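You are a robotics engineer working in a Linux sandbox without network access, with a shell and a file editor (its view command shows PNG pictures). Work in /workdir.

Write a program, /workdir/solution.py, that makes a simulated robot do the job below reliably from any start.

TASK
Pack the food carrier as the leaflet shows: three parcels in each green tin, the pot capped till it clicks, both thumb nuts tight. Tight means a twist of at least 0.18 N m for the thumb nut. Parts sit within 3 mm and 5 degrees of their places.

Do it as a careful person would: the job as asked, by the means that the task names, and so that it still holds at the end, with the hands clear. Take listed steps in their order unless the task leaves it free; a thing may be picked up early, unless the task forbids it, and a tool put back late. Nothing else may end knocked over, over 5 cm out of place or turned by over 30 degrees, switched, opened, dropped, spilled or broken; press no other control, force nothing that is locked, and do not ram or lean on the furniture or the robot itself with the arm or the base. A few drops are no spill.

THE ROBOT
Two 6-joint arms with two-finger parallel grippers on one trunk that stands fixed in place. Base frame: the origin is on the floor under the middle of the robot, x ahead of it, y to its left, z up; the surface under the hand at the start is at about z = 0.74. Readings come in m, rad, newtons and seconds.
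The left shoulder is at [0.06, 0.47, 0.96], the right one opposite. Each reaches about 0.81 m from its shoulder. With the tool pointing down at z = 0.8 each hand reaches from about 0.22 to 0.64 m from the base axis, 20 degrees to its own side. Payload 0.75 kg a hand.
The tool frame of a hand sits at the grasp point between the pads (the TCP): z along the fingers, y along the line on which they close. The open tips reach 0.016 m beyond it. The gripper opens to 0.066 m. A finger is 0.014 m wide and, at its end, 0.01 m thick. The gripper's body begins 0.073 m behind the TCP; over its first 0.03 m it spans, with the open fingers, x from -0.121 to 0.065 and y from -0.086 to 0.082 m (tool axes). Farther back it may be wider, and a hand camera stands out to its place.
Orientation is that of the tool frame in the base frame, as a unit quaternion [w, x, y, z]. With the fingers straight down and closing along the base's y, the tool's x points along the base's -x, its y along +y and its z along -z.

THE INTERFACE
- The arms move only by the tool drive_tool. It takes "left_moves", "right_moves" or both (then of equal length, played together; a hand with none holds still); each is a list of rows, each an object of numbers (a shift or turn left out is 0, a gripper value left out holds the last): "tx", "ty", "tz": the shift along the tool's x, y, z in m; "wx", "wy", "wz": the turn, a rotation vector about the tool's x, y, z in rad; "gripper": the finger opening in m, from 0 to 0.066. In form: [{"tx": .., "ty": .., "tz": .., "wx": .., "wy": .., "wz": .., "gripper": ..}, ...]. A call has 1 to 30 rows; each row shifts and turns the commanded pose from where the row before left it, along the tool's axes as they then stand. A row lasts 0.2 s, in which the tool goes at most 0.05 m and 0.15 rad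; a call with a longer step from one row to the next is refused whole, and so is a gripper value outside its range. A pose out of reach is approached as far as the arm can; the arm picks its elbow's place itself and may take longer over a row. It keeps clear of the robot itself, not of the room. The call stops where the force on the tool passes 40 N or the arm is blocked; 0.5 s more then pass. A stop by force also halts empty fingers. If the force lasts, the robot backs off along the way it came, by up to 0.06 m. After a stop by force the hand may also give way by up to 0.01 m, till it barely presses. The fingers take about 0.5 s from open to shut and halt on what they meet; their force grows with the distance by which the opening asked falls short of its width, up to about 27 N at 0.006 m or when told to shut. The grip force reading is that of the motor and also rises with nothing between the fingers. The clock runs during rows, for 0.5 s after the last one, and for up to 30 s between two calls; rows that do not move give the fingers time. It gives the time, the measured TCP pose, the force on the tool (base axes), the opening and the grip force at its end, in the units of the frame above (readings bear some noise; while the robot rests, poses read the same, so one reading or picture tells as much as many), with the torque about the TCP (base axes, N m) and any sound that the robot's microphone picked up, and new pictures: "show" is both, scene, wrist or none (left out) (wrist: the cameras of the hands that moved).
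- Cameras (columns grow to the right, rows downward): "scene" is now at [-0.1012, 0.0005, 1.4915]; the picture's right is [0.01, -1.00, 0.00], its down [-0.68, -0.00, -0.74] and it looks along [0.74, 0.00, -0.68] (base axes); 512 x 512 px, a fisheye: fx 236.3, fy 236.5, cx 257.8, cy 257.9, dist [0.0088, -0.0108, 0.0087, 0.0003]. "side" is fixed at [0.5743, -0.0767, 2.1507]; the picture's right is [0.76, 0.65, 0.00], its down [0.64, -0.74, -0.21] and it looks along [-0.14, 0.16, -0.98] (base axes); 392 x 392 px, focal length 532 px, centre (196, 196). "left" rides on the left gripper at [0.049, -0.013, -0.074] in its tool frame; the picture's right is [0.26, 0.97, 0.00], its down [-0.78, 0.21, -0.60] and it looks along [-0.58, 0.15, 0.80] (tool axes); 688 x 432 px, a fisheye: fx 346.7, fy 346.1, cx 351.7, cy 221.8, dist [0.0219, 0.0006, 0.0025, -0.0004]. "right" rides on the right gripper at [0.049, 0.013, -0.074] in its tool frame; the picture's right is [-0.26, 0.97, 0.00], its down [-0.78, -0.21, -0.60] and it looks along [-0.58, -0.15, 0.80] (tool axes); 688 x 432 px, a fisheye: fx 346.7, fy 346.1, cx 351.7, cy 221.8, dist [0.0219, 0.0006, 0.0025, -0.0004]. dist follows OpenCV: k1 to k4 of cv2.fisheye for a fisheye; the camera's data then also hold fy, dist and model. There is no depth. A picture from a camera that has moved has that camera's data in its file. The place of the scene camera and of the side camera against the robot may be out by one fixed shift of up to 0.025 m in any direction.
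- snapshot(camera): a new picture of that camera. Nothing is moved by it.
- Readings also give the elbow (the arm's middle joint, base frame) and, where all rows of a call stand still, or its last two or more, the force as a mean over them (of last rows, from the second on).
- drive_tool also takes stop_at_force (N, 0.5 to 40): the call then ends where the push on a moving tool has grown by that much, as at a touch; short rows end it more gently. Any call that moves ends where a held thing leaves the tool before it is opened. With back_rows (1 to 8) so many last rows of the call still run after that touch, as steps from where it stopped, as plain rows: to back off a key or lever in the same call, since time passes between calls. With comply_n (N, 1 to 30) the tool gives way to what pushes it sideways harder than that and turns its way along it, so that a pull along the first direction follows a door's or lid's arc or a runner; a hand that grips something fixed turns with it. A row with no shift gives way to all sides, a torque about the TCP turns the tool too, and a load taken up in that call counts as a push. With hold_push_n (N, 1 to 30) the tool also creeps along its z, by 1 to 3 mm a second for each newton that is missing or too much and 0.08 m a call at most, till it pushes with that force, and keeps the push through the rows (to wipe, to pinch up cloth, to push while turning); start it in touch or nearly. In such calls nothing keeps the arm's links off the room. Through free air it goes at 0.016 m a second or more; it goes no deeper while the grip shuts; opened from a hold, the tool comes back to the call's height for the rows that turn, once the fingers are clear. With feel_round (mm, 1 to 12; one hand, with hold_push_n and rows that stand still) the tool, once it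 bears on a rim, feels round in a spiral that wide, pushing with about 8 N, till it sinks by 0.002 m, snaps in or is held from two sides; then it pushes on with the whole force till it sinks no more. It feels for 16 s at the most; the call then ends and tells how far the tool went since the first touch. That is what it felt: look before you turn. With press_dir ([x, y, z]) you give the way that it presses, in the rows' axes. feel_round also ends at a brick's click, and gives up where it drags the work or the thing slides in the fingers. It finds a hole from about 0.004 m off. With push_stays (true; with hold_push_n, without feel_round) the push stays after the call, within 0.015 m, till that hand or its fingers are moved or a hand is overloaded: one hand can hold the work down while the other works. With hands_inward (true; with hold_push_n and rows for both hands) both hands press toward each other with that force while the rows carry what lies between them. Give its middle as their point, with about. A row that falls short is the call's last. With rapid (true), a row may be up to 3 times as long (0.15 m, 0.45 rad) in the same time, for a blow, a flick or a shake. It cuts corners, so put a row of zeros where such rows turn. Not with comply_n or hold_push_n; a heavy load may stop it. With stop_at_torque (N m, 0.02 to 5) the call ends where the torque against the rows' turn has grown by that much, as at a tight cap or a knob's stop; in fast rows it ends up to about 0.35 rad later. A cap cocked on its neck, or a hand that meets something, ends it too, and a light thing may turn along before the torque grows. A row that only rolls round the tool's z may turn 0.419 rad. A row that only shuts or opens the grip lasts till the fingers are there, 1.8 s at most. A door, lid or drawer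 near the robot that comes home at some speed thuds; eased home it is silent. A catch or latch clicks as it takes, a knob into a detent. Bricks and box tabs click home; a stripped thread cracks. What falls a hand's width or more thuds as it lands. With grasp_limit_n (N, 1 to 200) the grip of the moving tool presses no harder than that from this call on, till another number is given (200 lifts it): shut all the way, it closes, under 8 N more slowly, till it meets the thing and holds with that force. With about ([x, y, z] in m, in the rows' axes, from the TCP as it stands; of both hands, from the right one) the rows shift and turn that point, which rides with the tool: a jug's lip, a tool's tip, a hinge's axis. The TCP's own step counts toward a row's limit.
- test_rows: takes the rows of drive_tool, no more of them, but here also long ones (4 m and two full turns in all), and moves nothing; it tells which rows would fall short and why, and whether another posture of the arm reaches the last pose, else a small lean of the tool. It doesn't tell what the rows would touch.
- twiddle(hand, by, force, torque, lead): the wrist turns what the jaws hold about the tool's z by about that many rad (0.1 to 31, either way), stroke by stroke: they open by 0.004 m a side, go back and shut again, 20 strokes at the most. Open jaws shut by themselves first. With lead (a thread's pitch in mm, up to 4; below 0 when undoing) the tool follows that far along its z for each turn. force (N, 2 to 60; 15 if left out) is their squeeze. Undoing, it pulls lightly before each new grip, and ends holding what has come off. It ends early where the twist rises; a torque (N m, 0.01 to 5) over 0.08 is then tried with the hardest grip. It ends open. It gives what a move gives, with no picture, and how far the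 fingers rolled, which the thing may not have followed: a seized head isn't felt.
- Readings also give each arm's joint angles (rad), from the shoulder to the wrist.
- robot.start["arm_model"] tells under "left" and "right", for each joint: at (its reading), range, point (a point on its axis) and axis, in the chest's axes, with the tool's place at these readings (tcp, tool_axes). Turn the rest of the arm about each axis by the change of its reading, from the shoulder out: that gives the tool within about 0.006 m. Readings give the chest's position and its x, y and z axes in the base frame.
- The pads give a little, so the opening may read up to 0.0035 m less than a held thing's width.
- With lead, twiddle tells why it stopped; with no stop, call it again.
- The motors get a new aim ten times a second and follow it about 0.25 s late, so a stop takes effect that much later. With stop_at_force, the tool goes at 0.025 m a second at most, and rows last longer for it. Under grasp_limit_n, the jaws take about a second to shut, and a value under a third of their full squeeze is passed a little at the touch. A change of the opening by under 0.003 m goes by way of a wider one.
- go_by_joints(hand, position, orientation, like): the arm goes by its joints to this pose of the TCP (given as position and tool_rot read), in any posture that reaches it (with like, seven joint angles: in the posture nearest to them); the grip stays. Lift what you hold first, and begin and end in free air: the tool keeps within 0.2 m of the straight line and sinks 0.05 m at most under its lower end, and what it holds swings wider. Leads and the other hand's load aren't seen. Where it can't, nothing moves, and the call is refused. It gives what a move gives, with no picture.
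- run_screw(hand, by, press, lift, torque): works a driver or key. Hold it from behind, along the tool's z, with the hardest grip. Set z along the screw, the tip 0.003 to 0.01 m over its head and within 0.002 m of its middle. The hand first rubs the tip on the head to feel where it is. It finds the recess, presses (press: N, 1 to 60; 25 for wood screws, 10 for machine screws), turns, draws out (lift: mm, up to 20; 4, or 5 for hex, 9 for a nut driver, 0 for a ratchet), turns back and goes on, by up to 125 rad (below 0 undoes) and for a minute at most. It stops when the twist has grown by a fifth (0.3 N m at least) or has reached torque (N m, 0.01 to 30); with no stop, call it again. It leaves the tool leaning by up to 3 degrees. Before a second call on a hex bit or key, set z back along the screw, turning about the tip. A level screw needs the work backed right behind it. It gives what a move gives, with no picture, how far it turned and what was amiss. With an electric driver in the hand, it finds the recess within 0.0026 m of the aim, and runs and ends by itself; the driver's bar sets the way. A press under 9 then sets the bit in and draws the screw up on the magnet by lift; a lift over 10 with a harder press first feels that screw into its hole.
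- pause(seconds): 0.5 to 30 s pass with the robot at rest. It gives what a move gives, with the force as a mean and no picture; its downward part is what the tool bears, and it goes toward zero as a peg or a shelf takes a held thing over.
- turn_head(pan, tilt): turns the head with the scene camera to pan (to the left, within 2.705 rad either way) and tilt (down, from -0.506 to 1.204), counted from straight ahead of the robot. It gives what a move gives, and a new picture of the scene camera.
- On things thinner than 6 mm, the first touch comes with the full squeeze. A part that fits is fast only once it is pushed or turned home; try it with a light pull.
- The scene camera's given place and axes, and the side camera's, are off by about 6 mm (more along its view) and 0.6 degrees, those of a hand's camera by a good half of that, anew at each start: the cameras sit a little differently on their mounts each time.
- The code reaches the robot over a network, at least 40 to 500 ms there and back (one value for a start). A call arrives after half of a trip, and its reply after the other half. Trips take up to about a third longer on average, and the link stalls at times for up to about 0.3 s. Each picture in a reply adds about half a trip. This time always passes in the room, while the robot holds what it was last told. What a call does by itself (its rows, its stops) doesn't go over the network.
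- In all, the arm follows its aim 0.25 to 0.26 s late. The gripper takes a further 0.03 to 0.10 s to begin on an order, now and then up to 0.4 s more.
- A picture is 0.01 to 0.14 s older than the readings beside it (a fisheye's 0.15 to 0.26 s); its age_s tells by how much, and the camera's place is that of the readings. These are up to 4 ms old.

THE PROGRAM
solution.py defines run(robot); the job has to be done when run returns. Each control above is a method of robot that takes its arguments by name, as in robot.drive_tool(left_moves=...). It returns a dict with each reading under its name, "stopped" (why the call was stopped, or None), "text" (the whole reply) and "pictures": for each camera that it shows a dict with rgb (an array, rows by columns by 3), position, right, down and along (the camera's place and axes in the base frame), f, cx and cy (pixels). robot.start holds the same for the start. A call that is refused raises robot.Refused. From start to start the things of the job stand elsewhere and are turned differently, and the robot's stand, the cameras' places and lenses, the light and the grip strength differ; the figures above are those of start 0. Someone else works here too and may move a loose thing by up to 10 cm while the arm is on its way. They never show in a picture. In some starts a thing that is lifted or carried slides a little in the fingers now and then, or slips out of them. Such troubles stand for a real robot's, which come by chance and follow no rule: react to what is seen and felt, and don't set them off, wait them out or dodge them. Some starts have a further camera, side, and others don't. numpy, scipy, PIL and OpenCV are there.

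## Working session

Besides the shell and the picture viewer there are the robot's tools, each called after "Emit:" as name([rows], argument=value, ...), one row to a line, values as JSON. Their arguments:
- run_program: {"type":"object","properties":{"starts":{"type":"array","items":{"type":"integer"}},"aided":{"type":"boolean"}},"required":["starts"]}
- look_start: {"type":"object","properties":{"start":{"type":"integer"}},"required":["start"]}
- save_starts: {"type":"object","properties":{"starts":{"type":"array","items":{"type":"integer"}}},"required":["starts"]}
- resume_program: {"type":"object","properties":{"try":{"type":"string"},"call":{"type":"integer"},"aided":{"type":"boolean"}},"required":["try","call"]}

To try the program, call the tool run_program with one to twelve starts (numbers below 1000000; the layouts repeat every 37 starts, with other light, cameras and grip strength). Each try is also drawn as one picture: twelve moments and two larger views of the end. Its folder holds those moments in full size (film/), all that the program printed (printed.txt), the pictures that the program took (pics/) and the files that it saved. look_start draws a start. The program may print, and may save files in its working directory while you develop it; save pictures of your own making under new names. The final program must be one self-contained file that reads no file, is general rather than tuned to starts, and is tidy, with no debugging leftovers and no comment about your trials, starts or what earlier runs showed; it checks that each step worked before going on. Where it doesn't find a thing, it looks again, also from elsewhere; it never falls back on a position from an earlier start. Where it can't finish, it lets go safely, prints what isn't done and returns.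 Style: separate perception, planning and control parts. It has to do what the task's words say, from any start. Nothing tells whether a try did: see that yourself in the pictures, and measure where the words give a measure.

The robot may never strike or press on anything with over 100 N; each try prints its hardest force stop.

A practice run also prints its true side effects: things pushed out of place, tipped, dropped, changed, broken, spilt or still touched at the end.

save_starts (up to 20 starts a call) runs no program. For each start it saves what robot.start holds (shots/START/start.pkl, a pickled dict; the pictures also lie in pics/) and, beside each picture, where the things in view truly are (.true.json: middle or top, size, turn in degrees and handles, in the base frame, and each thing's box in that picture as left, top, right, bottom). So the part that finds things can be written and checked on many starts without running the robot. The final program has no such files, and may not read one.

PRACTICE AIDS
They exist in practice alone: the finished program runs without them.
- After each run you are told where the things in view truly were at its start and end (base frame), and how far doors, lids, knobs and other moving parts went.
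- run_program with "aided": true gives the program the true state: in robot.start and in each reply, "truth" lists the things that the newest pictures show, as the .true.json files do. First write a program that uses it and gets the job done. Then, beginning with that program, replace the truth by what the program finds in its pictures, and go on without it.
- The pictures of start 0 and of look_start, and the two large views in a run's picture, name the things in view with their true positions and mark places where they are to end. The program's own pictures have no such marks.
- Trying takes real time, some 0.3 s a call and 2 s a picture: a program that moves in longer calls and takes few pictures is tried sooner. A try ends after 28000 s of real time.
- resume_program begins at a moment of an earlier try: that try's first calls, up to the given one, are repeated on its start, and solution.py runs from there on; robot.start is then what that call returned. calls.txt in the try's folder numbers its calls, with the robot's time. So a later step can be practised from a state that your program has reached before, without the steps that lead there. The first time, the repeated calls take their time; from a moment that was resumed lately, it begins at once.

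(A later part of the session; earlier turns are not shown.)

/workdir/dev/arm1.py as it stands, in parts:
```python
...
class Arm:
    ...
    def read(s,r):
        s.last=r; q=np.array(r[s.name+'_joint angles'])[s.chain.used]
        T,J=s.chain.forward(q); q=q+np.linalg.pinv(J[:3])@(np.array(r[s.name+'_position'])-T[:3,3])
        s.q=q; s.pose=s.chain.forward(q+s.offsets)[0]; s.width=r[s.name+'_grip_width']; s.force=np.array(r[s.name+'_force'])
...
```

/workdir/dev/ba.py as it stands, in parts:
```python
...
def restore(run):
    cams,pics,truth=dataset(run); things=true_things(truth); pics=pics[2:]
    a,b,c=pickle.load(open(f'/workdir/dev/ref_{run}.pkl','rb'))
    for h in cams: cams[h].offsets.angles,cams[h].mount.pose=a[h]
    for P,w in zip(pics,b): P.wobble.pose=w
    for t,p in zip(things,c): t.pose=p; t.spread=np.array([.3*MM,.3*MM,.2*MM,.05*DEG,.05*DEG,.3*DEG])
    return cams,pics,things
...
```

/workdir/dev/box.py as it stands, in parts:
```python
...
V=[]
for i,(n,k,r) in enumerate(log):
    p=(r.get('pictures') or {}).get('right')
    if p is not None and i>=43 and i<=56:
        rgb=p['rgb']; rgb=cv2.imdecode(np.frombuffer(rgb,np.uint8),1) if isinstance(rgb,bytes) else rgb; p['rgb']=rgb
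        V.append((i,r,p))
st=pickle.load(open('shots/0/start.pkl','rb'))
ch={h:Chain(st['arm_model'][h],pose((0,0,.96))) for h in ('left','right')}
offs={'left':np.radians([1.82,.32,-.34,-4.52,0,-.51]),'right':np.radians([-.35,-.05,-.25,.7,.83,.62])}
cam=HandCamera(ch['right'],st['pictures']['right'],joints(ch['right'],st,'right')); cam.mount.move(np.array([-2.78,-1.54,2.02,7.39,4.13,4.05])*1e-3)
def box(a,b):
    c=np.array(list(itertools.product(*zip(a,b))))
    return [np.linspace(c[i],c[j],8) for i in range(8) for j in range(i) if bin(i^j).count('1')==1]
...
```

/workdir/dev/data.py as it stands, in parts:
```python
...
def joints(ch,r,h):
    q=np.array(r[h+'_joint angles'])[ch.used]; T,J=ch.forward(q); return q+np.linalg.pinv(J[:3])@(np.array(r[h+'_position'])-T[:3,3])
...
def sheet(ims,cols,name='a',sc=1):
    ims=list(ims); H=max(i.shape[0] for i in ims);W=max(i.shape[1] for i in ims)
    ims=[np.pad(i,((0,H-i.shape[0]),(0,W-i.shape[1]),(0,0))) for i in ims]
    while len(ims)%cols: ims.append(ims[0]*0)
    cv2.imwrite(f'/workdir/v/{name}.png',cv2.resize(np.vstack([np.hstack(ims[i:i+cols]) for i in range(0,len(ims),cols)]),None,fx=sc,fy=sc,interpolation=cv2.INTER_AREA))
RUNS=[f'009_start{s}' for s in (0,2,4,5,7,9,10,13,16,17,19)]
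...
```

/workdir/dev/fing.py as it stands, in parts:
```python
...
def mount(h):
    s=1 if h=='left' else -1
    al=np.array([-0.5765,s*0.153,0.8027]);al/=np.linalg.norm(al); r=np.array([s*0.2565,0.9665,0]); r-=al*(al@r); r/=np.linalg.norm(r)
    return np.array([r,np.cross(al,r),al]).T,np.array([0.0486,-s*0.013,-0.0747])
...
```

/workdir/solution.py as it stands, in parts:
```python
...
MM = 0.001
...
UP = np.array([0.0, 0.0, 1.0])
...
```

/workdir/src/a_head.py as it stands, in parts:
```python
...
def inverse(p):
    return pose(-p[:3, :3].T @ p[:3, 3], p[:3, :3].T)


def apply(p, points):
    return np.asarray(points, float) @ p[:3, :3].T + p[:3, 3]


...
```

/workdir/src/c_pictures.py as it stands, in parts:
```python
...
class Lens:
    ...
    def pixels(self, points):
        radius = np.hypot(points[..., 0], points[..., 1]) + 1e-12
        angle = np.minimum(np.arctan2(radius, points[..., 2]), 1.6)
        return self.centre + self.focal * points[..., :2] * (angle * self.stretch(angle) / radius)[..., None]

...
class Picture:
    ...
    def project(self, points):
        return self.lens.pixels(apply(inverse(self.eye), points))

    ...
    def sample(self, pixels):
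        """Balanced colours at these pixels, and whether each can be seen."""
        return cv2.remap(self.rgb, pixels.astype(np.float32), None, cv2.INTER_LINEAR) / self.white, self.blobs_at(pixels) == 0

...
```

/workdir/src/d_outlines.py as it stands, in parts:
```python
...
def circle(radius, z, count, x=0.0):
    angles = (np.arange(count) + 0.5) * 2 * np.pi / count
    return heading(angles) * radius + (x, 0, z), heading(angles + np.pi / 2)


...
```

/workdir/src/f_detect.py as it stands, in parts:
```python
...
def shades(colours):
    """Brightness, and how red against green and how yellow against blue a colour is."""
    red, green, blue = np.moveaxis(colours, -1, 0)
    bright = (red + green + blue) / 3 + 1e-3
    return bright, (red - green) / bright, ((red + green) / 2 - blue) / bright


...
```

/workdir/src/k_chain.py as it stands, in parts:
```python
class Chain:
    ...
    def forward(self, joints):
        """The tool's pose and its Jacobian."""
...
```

View /workdir/v/a.png

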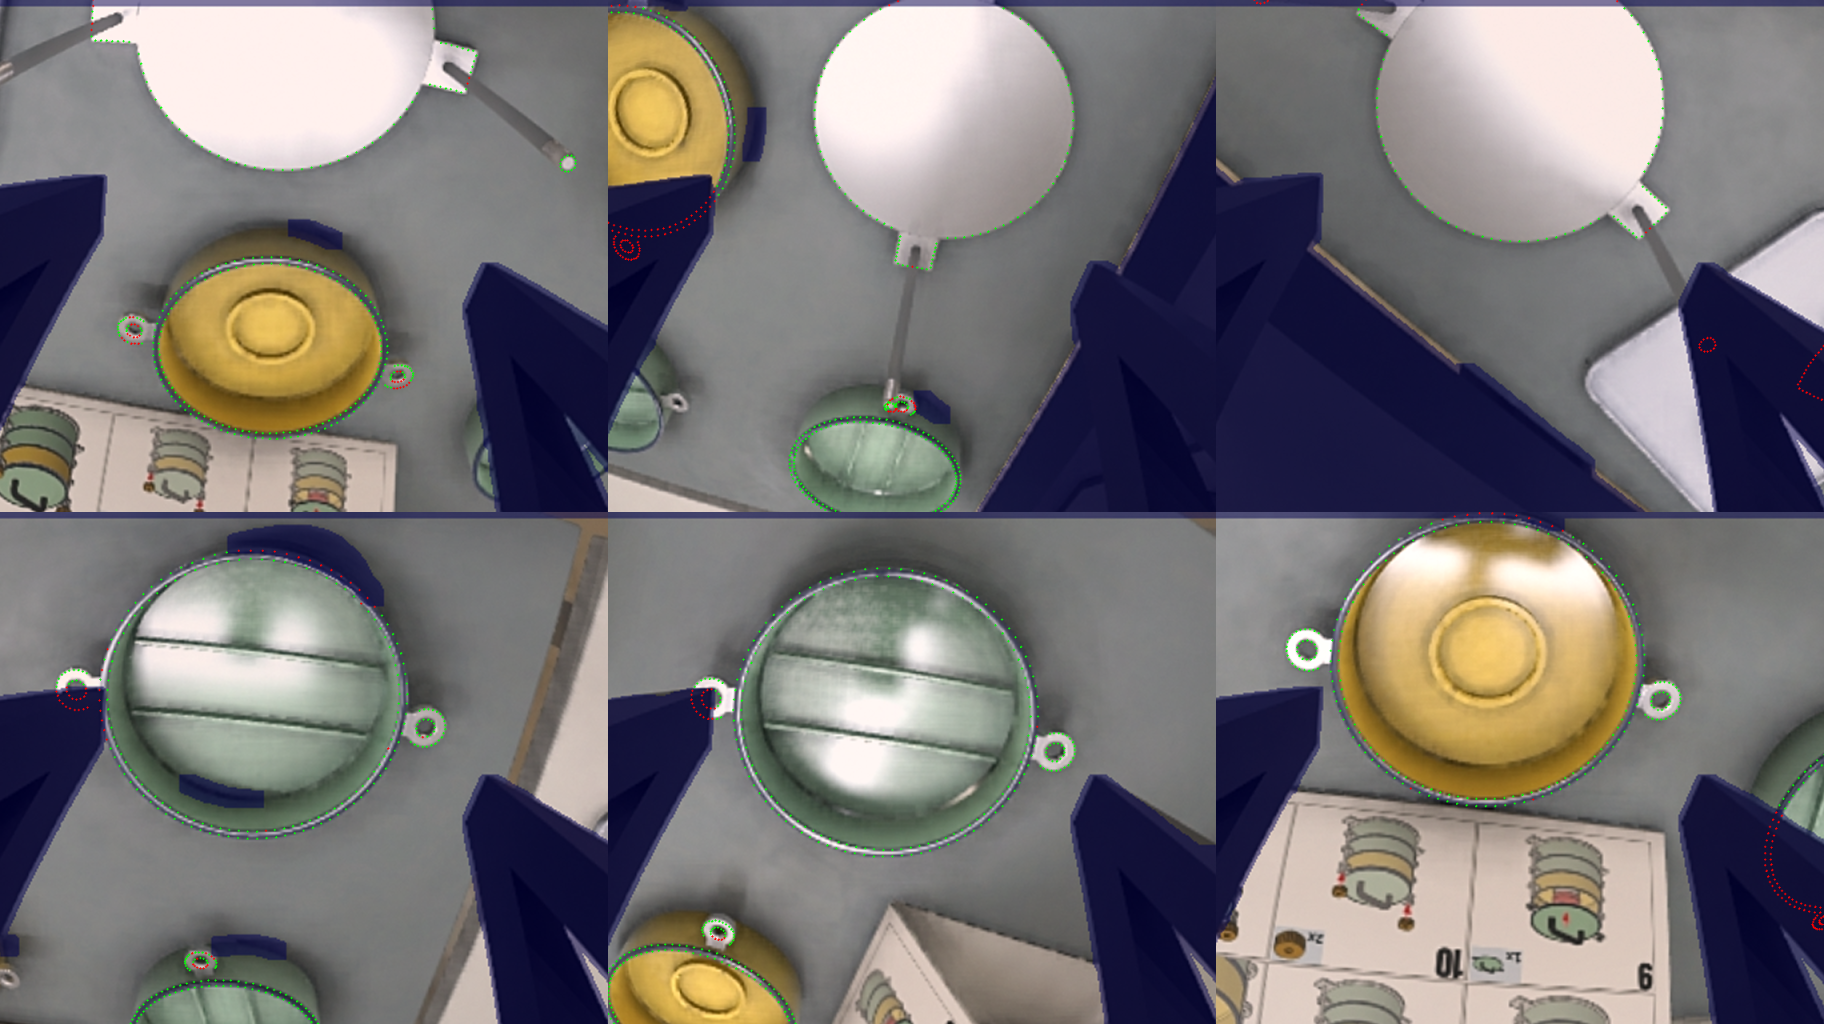

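```bash
cd /workdir; rm v/a.png; python3 - <<'E'
p='dev/box.py'; s=open(p).read()
s=s.replace("    p=(r.get('pictures')","    last={**(last if i else {}),**{a:b for a,b in r.items() if a!='pictures'}}\n    p=(r.get('pictures')").replace("V.append((i,r,p))","V.append((i,last,p))")
open(p,'w').write(s)
E
python3 dev/box.py "[((-121,-35,-130),(-60,35,-90)),((-20,-86,-103),(20,82,-73)),((33,-30,-105),(65,4,-73))]"
```

```text
44 eye in left tool [  -9.64 -364.39  -56.73]
46 eye in left tool [-260.64 -253.89  -57.95]
48 eye in left tool [-363.71    8.35  -59.16]
50 eye in left tool [-254.24  260.22  -58.87]
53 eye in left tool [-363.43    9.71  -57.4 ]
```

View /workdir/v/a.png

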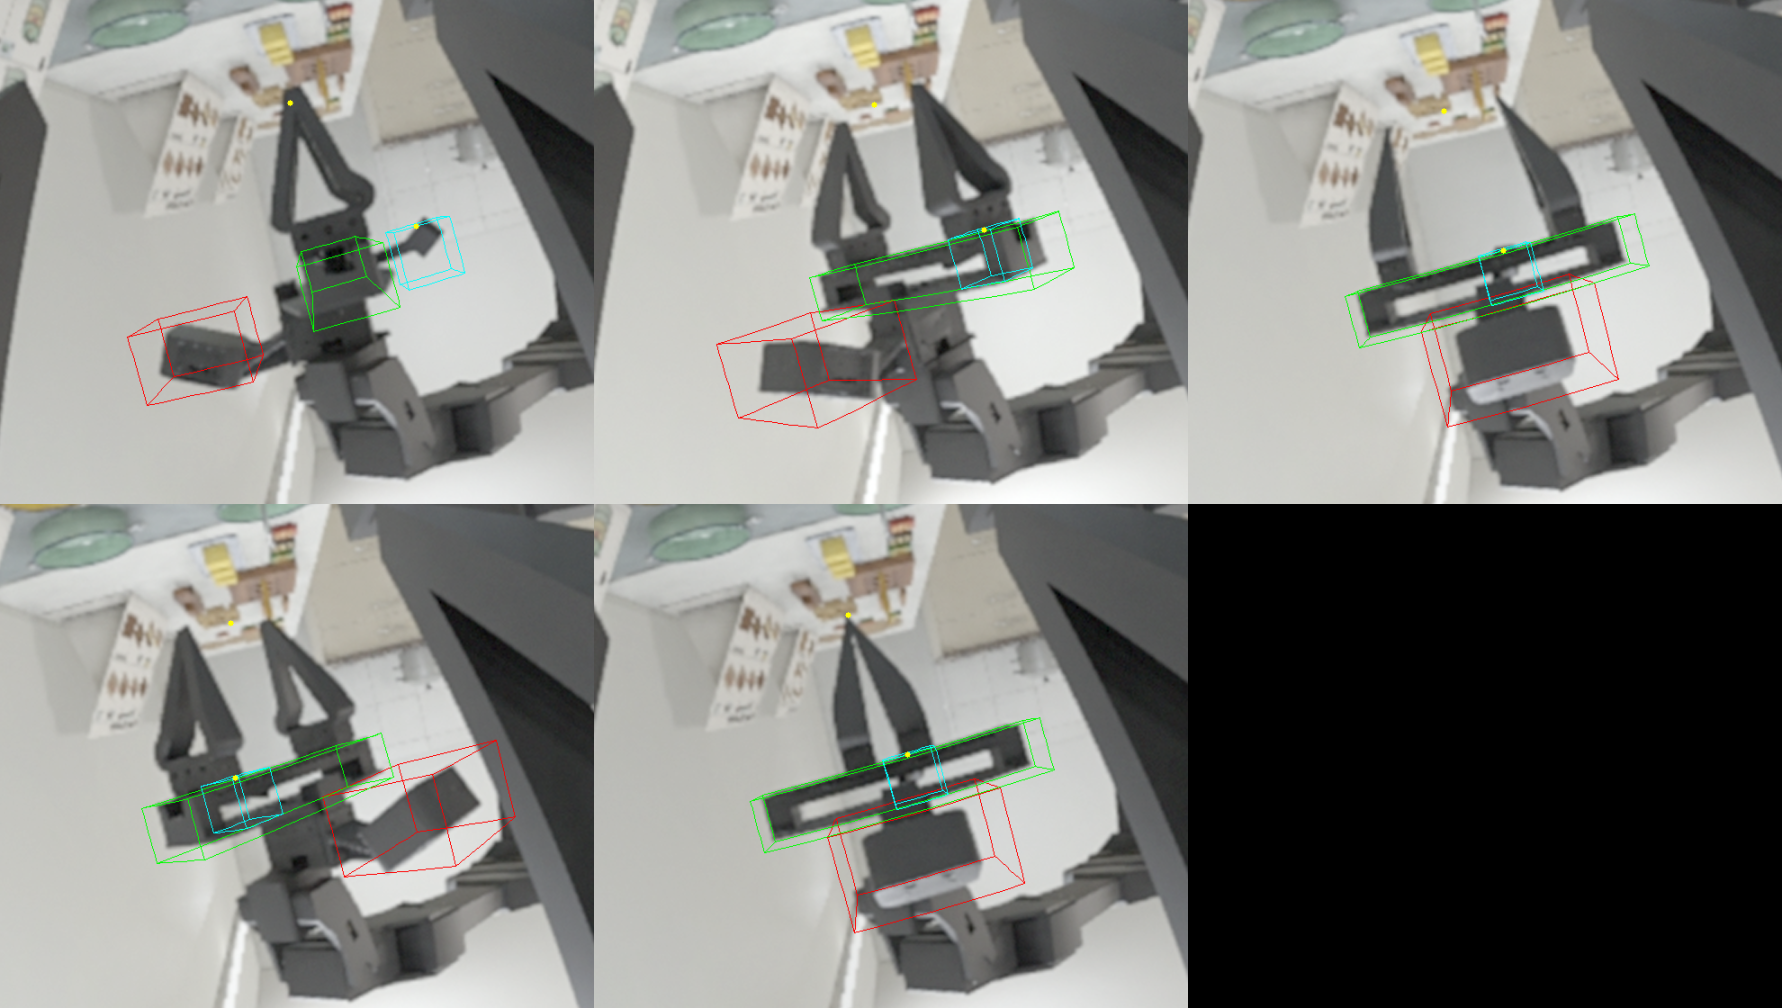

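```bash
cd /workdir; rm v/a.png; cat >> dev/box.py <<'E'
ims=[]
def rect(k,fn,ur,lab):
    i,r,p=V[k]; TL=ch['left'].forward(joints(ch['left'],r,'left')+offs['left'])[0]; E=ch['right'].forward(joints(ch['right'],r,'right')+offs['right'])[0]@cam.mount.pose
    z,u=np.mgrid[-190:30:1/2.6,ur[0]:ur[1]:1/2.6]; px=cam.lens.pixels(apply(inverse(E)@TL,fn(u,z)*MM))
    im=cv2.remap((255*(p['rgb'][...,::-1]/255.)**0.55).astype(np.uint8),px.astype(np.float32),None,cv2.INTER_CUBIC)
    for a in range(-180,30,20): y=int((a+190)*2.6); im[y,::3]=(0,0,255); cv2.putText(im,str(a),(0,y),0,.4,(255,0,0))
    for a in range(-140,120,20):
        x=int((a-ur[0])*2.6)
        if 0<=x<im.shape[1]: im[::3,x]=(0,0,255); cv2.putText(im,str(a),(x,12),0,.4,(255,0,0))
    ims.append(im)
rect(0,lambda u,z:np.stack([u,0*u-10,z],-1),(-140,90),'side')
rect(4,lambda u,z:np.stack([0*u-105,u,z],-1),(-100,100),'front')
rect(4,lambda u,z:np.stack([0*u,u,z],-1),(-100,100),'front')
sheet(ims,3)
E
python3 dev/box.py >/dev/null
```

```text
(no output)
```

View /workdir/v/a.png

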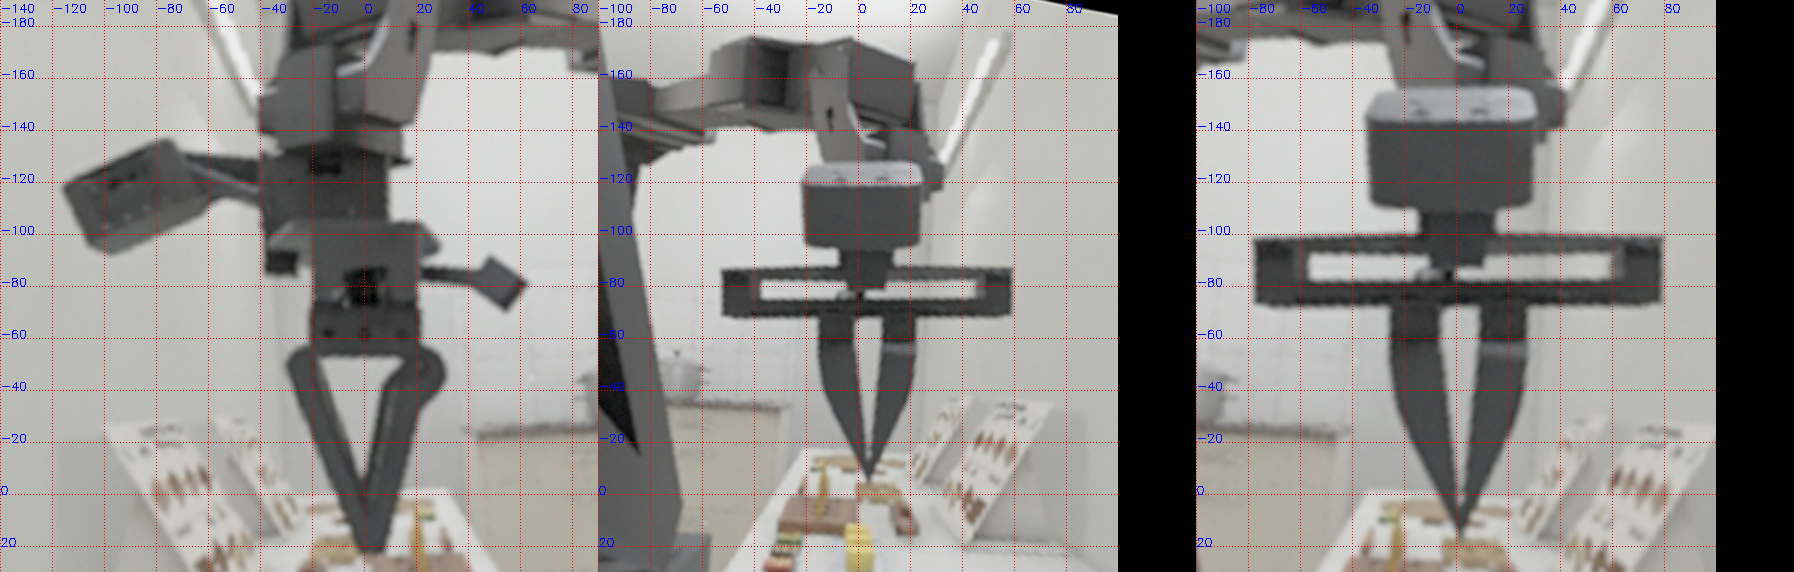

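```bash
cd /workdir; export OMP_NUM_THREADS=1 OPENBLAS_NUM_THREADS=1; cat > dev/t8.py <<'E'
exec(open('/workdir/dev/ba.py').read().split("if __name__")[0])
import collections
C=collections.defaultdict(list); crops=collections.defaultdict(list)
for run in RUNS:
    cams,pics,things=restore(run)
    for P in pics:
        for t in things:
            d=t.position-P.eye[:3,3]; k=t.kind
            if np.hypot(*d[:2])>1.3*abs(d[2]): continue
            r=min(k.half_size)-(8*MM if k in ROUND_PARTS else 5*MM); z=k.height if k in (NUT,CAP) else k.level
            px=P.project(apply(t.pose,circle(r,z,40)[0]))[None]; c,cl=P.sample(px)
            if cl.mean()>0.9:
                sh=np.array(shades(c[cl])); C[k.name].append(np.r_[np.median(sh,1),k.has_colour(*sh).mean()])
                if k.has_colour(*sh).mean()<0.75:
                    u=P.project(t.position+UP*z); R=int(max(k.half_size)*1.5*347/np.linalg.norm(d))
                    crops[k.name].append(cv2.resize(cv2.getRectSubPix(np.clip(P.rgb/P.white*110,0,255).astype(np.uint8),(2*R,2*R),tuple(u)),(100,100))[...,::-1])
for k,v in C.items():
    v=np.array(v); print(k,len(v),'bad',(v[:,3]<0.75).sum()); print(np.percentile(v,[0,5,50,95,100],axis=0).T)
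    b=v[v[:,3]<0.6]; print('   ',*b[:8,:3])
sheet([c for k in crops for c in crops[k][:28]],16)
E
python3 dev/t8.py
```

```text
frame 53 bad 23
[[0.95 1.07 1.34 1.76 2.01]
 [0.04 0.04 0.05 0.07 0.15]
 [0.01 0.02 0.04 0.09 0.18]
 [0.35 0.39 0.78 1.   1.  ]]
    [1.05 0.06 0.05] [1.13 0.05 0.04] [1.12 0.05 0.04] [0.99 0.05 0.05] [1.08 0.05 0.04] [1.14 0.06 0.04] [1.39 0.06 0.12] [1.17 0.05 0.04]
green tin 102 bad 6
[[ 0.68  0.75  0.88  1.04  1.2 ]
 [-0.2  -0.19 -0.17 -0.13 -0.09]
 [ 0.05  0.06  0.08  0.09  0.1 ]
 [ 0.6   0.73  0.97  1.    1.  ]]
   
parcel 275 bad 21
[[ 0.52  0.6   0.73  0.85  0.92]
 [-0.08 -0.08 -0.05 -0.03 -0.03]
 [ 0.23  0.29  0.37  0.47  0.5 ]
 [ 0.42  0.67  1.    1.    1.  ]]
    [ 0.8  -0.03  0.27] [ 0.8  -0.04  0.27] [ 0.82 -0.03  0.26] [ 0.81 -0.04  0.27] [ 0.92 -0.03  0.27] [ 0.84 -0.03  0.23]
cap 40 bad 4
[[0.63 0.67 0.78 0.85 0.9 ]
 [0.93 0.99 1.19 1.37 1.4 ]
 [0.48 0.53 0.64 0.75 0.76]
 [0.7  0.7  1.   1.   1.  ]]
   
yellow tin 73 bad 5
[[0.74 0.77 0.84 0.97 1.04]
 [0.27 0.29 0.34 0.37 0.38]
 [0.71 0.84 0.91 0.96 0.98]
 [0.7  0.72 1.   1.   1.  ]]
   
thumb nut 91 bad 29
[[0.58 0.7  1.08 1.62 1.75]
 [0.02 0.11 0.36 0.41 0.42]
 [0.22 0.49 0.86 0.92 0.95]
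 [0.   0.43 1.   1.   1.  ]]
    [1.75 0.1  0.47] [0.79 0.37 0.78] [0.91 0.27 0.55] [1.71 0.02 0.3 ] [1.68 0.1  0.28] [1.48 0.12 0.51] [0.66 0.28 0.61] [1.55 0.07 0.22]
lid 39 bad 3
[[ 1.3   1.38  1.46  1.6   1.64]
 [-0.1  -0.1  -0.09 -0.07 -0.05]
 [ 0.05  0.05  0.06  0.07  0.07]
 [ 0.5   0.73  0.9   1.    1.  ]]
    [ 1.42 -0.05  0.06]
pot 31 bad 15
[[0.62 0.65 0.75 1.32 1.6 ]
 [0.25 0.27 0.98 1.11 1.12]
 [0.14 0.15 0.75 0.89 0.9 ]
 [0.   0.05 0.78 1.   1.  ]]
    [0.93 0.74 0.52] [1.36 0.29 0.16] [0.79 0.73 0.52] [0.76 0.85 0.6 ] [1.6  0.25 0.15] [1.22 0.38 0.23] [0.96 0.55 0.34] [1.02 0.66 0.46]
```

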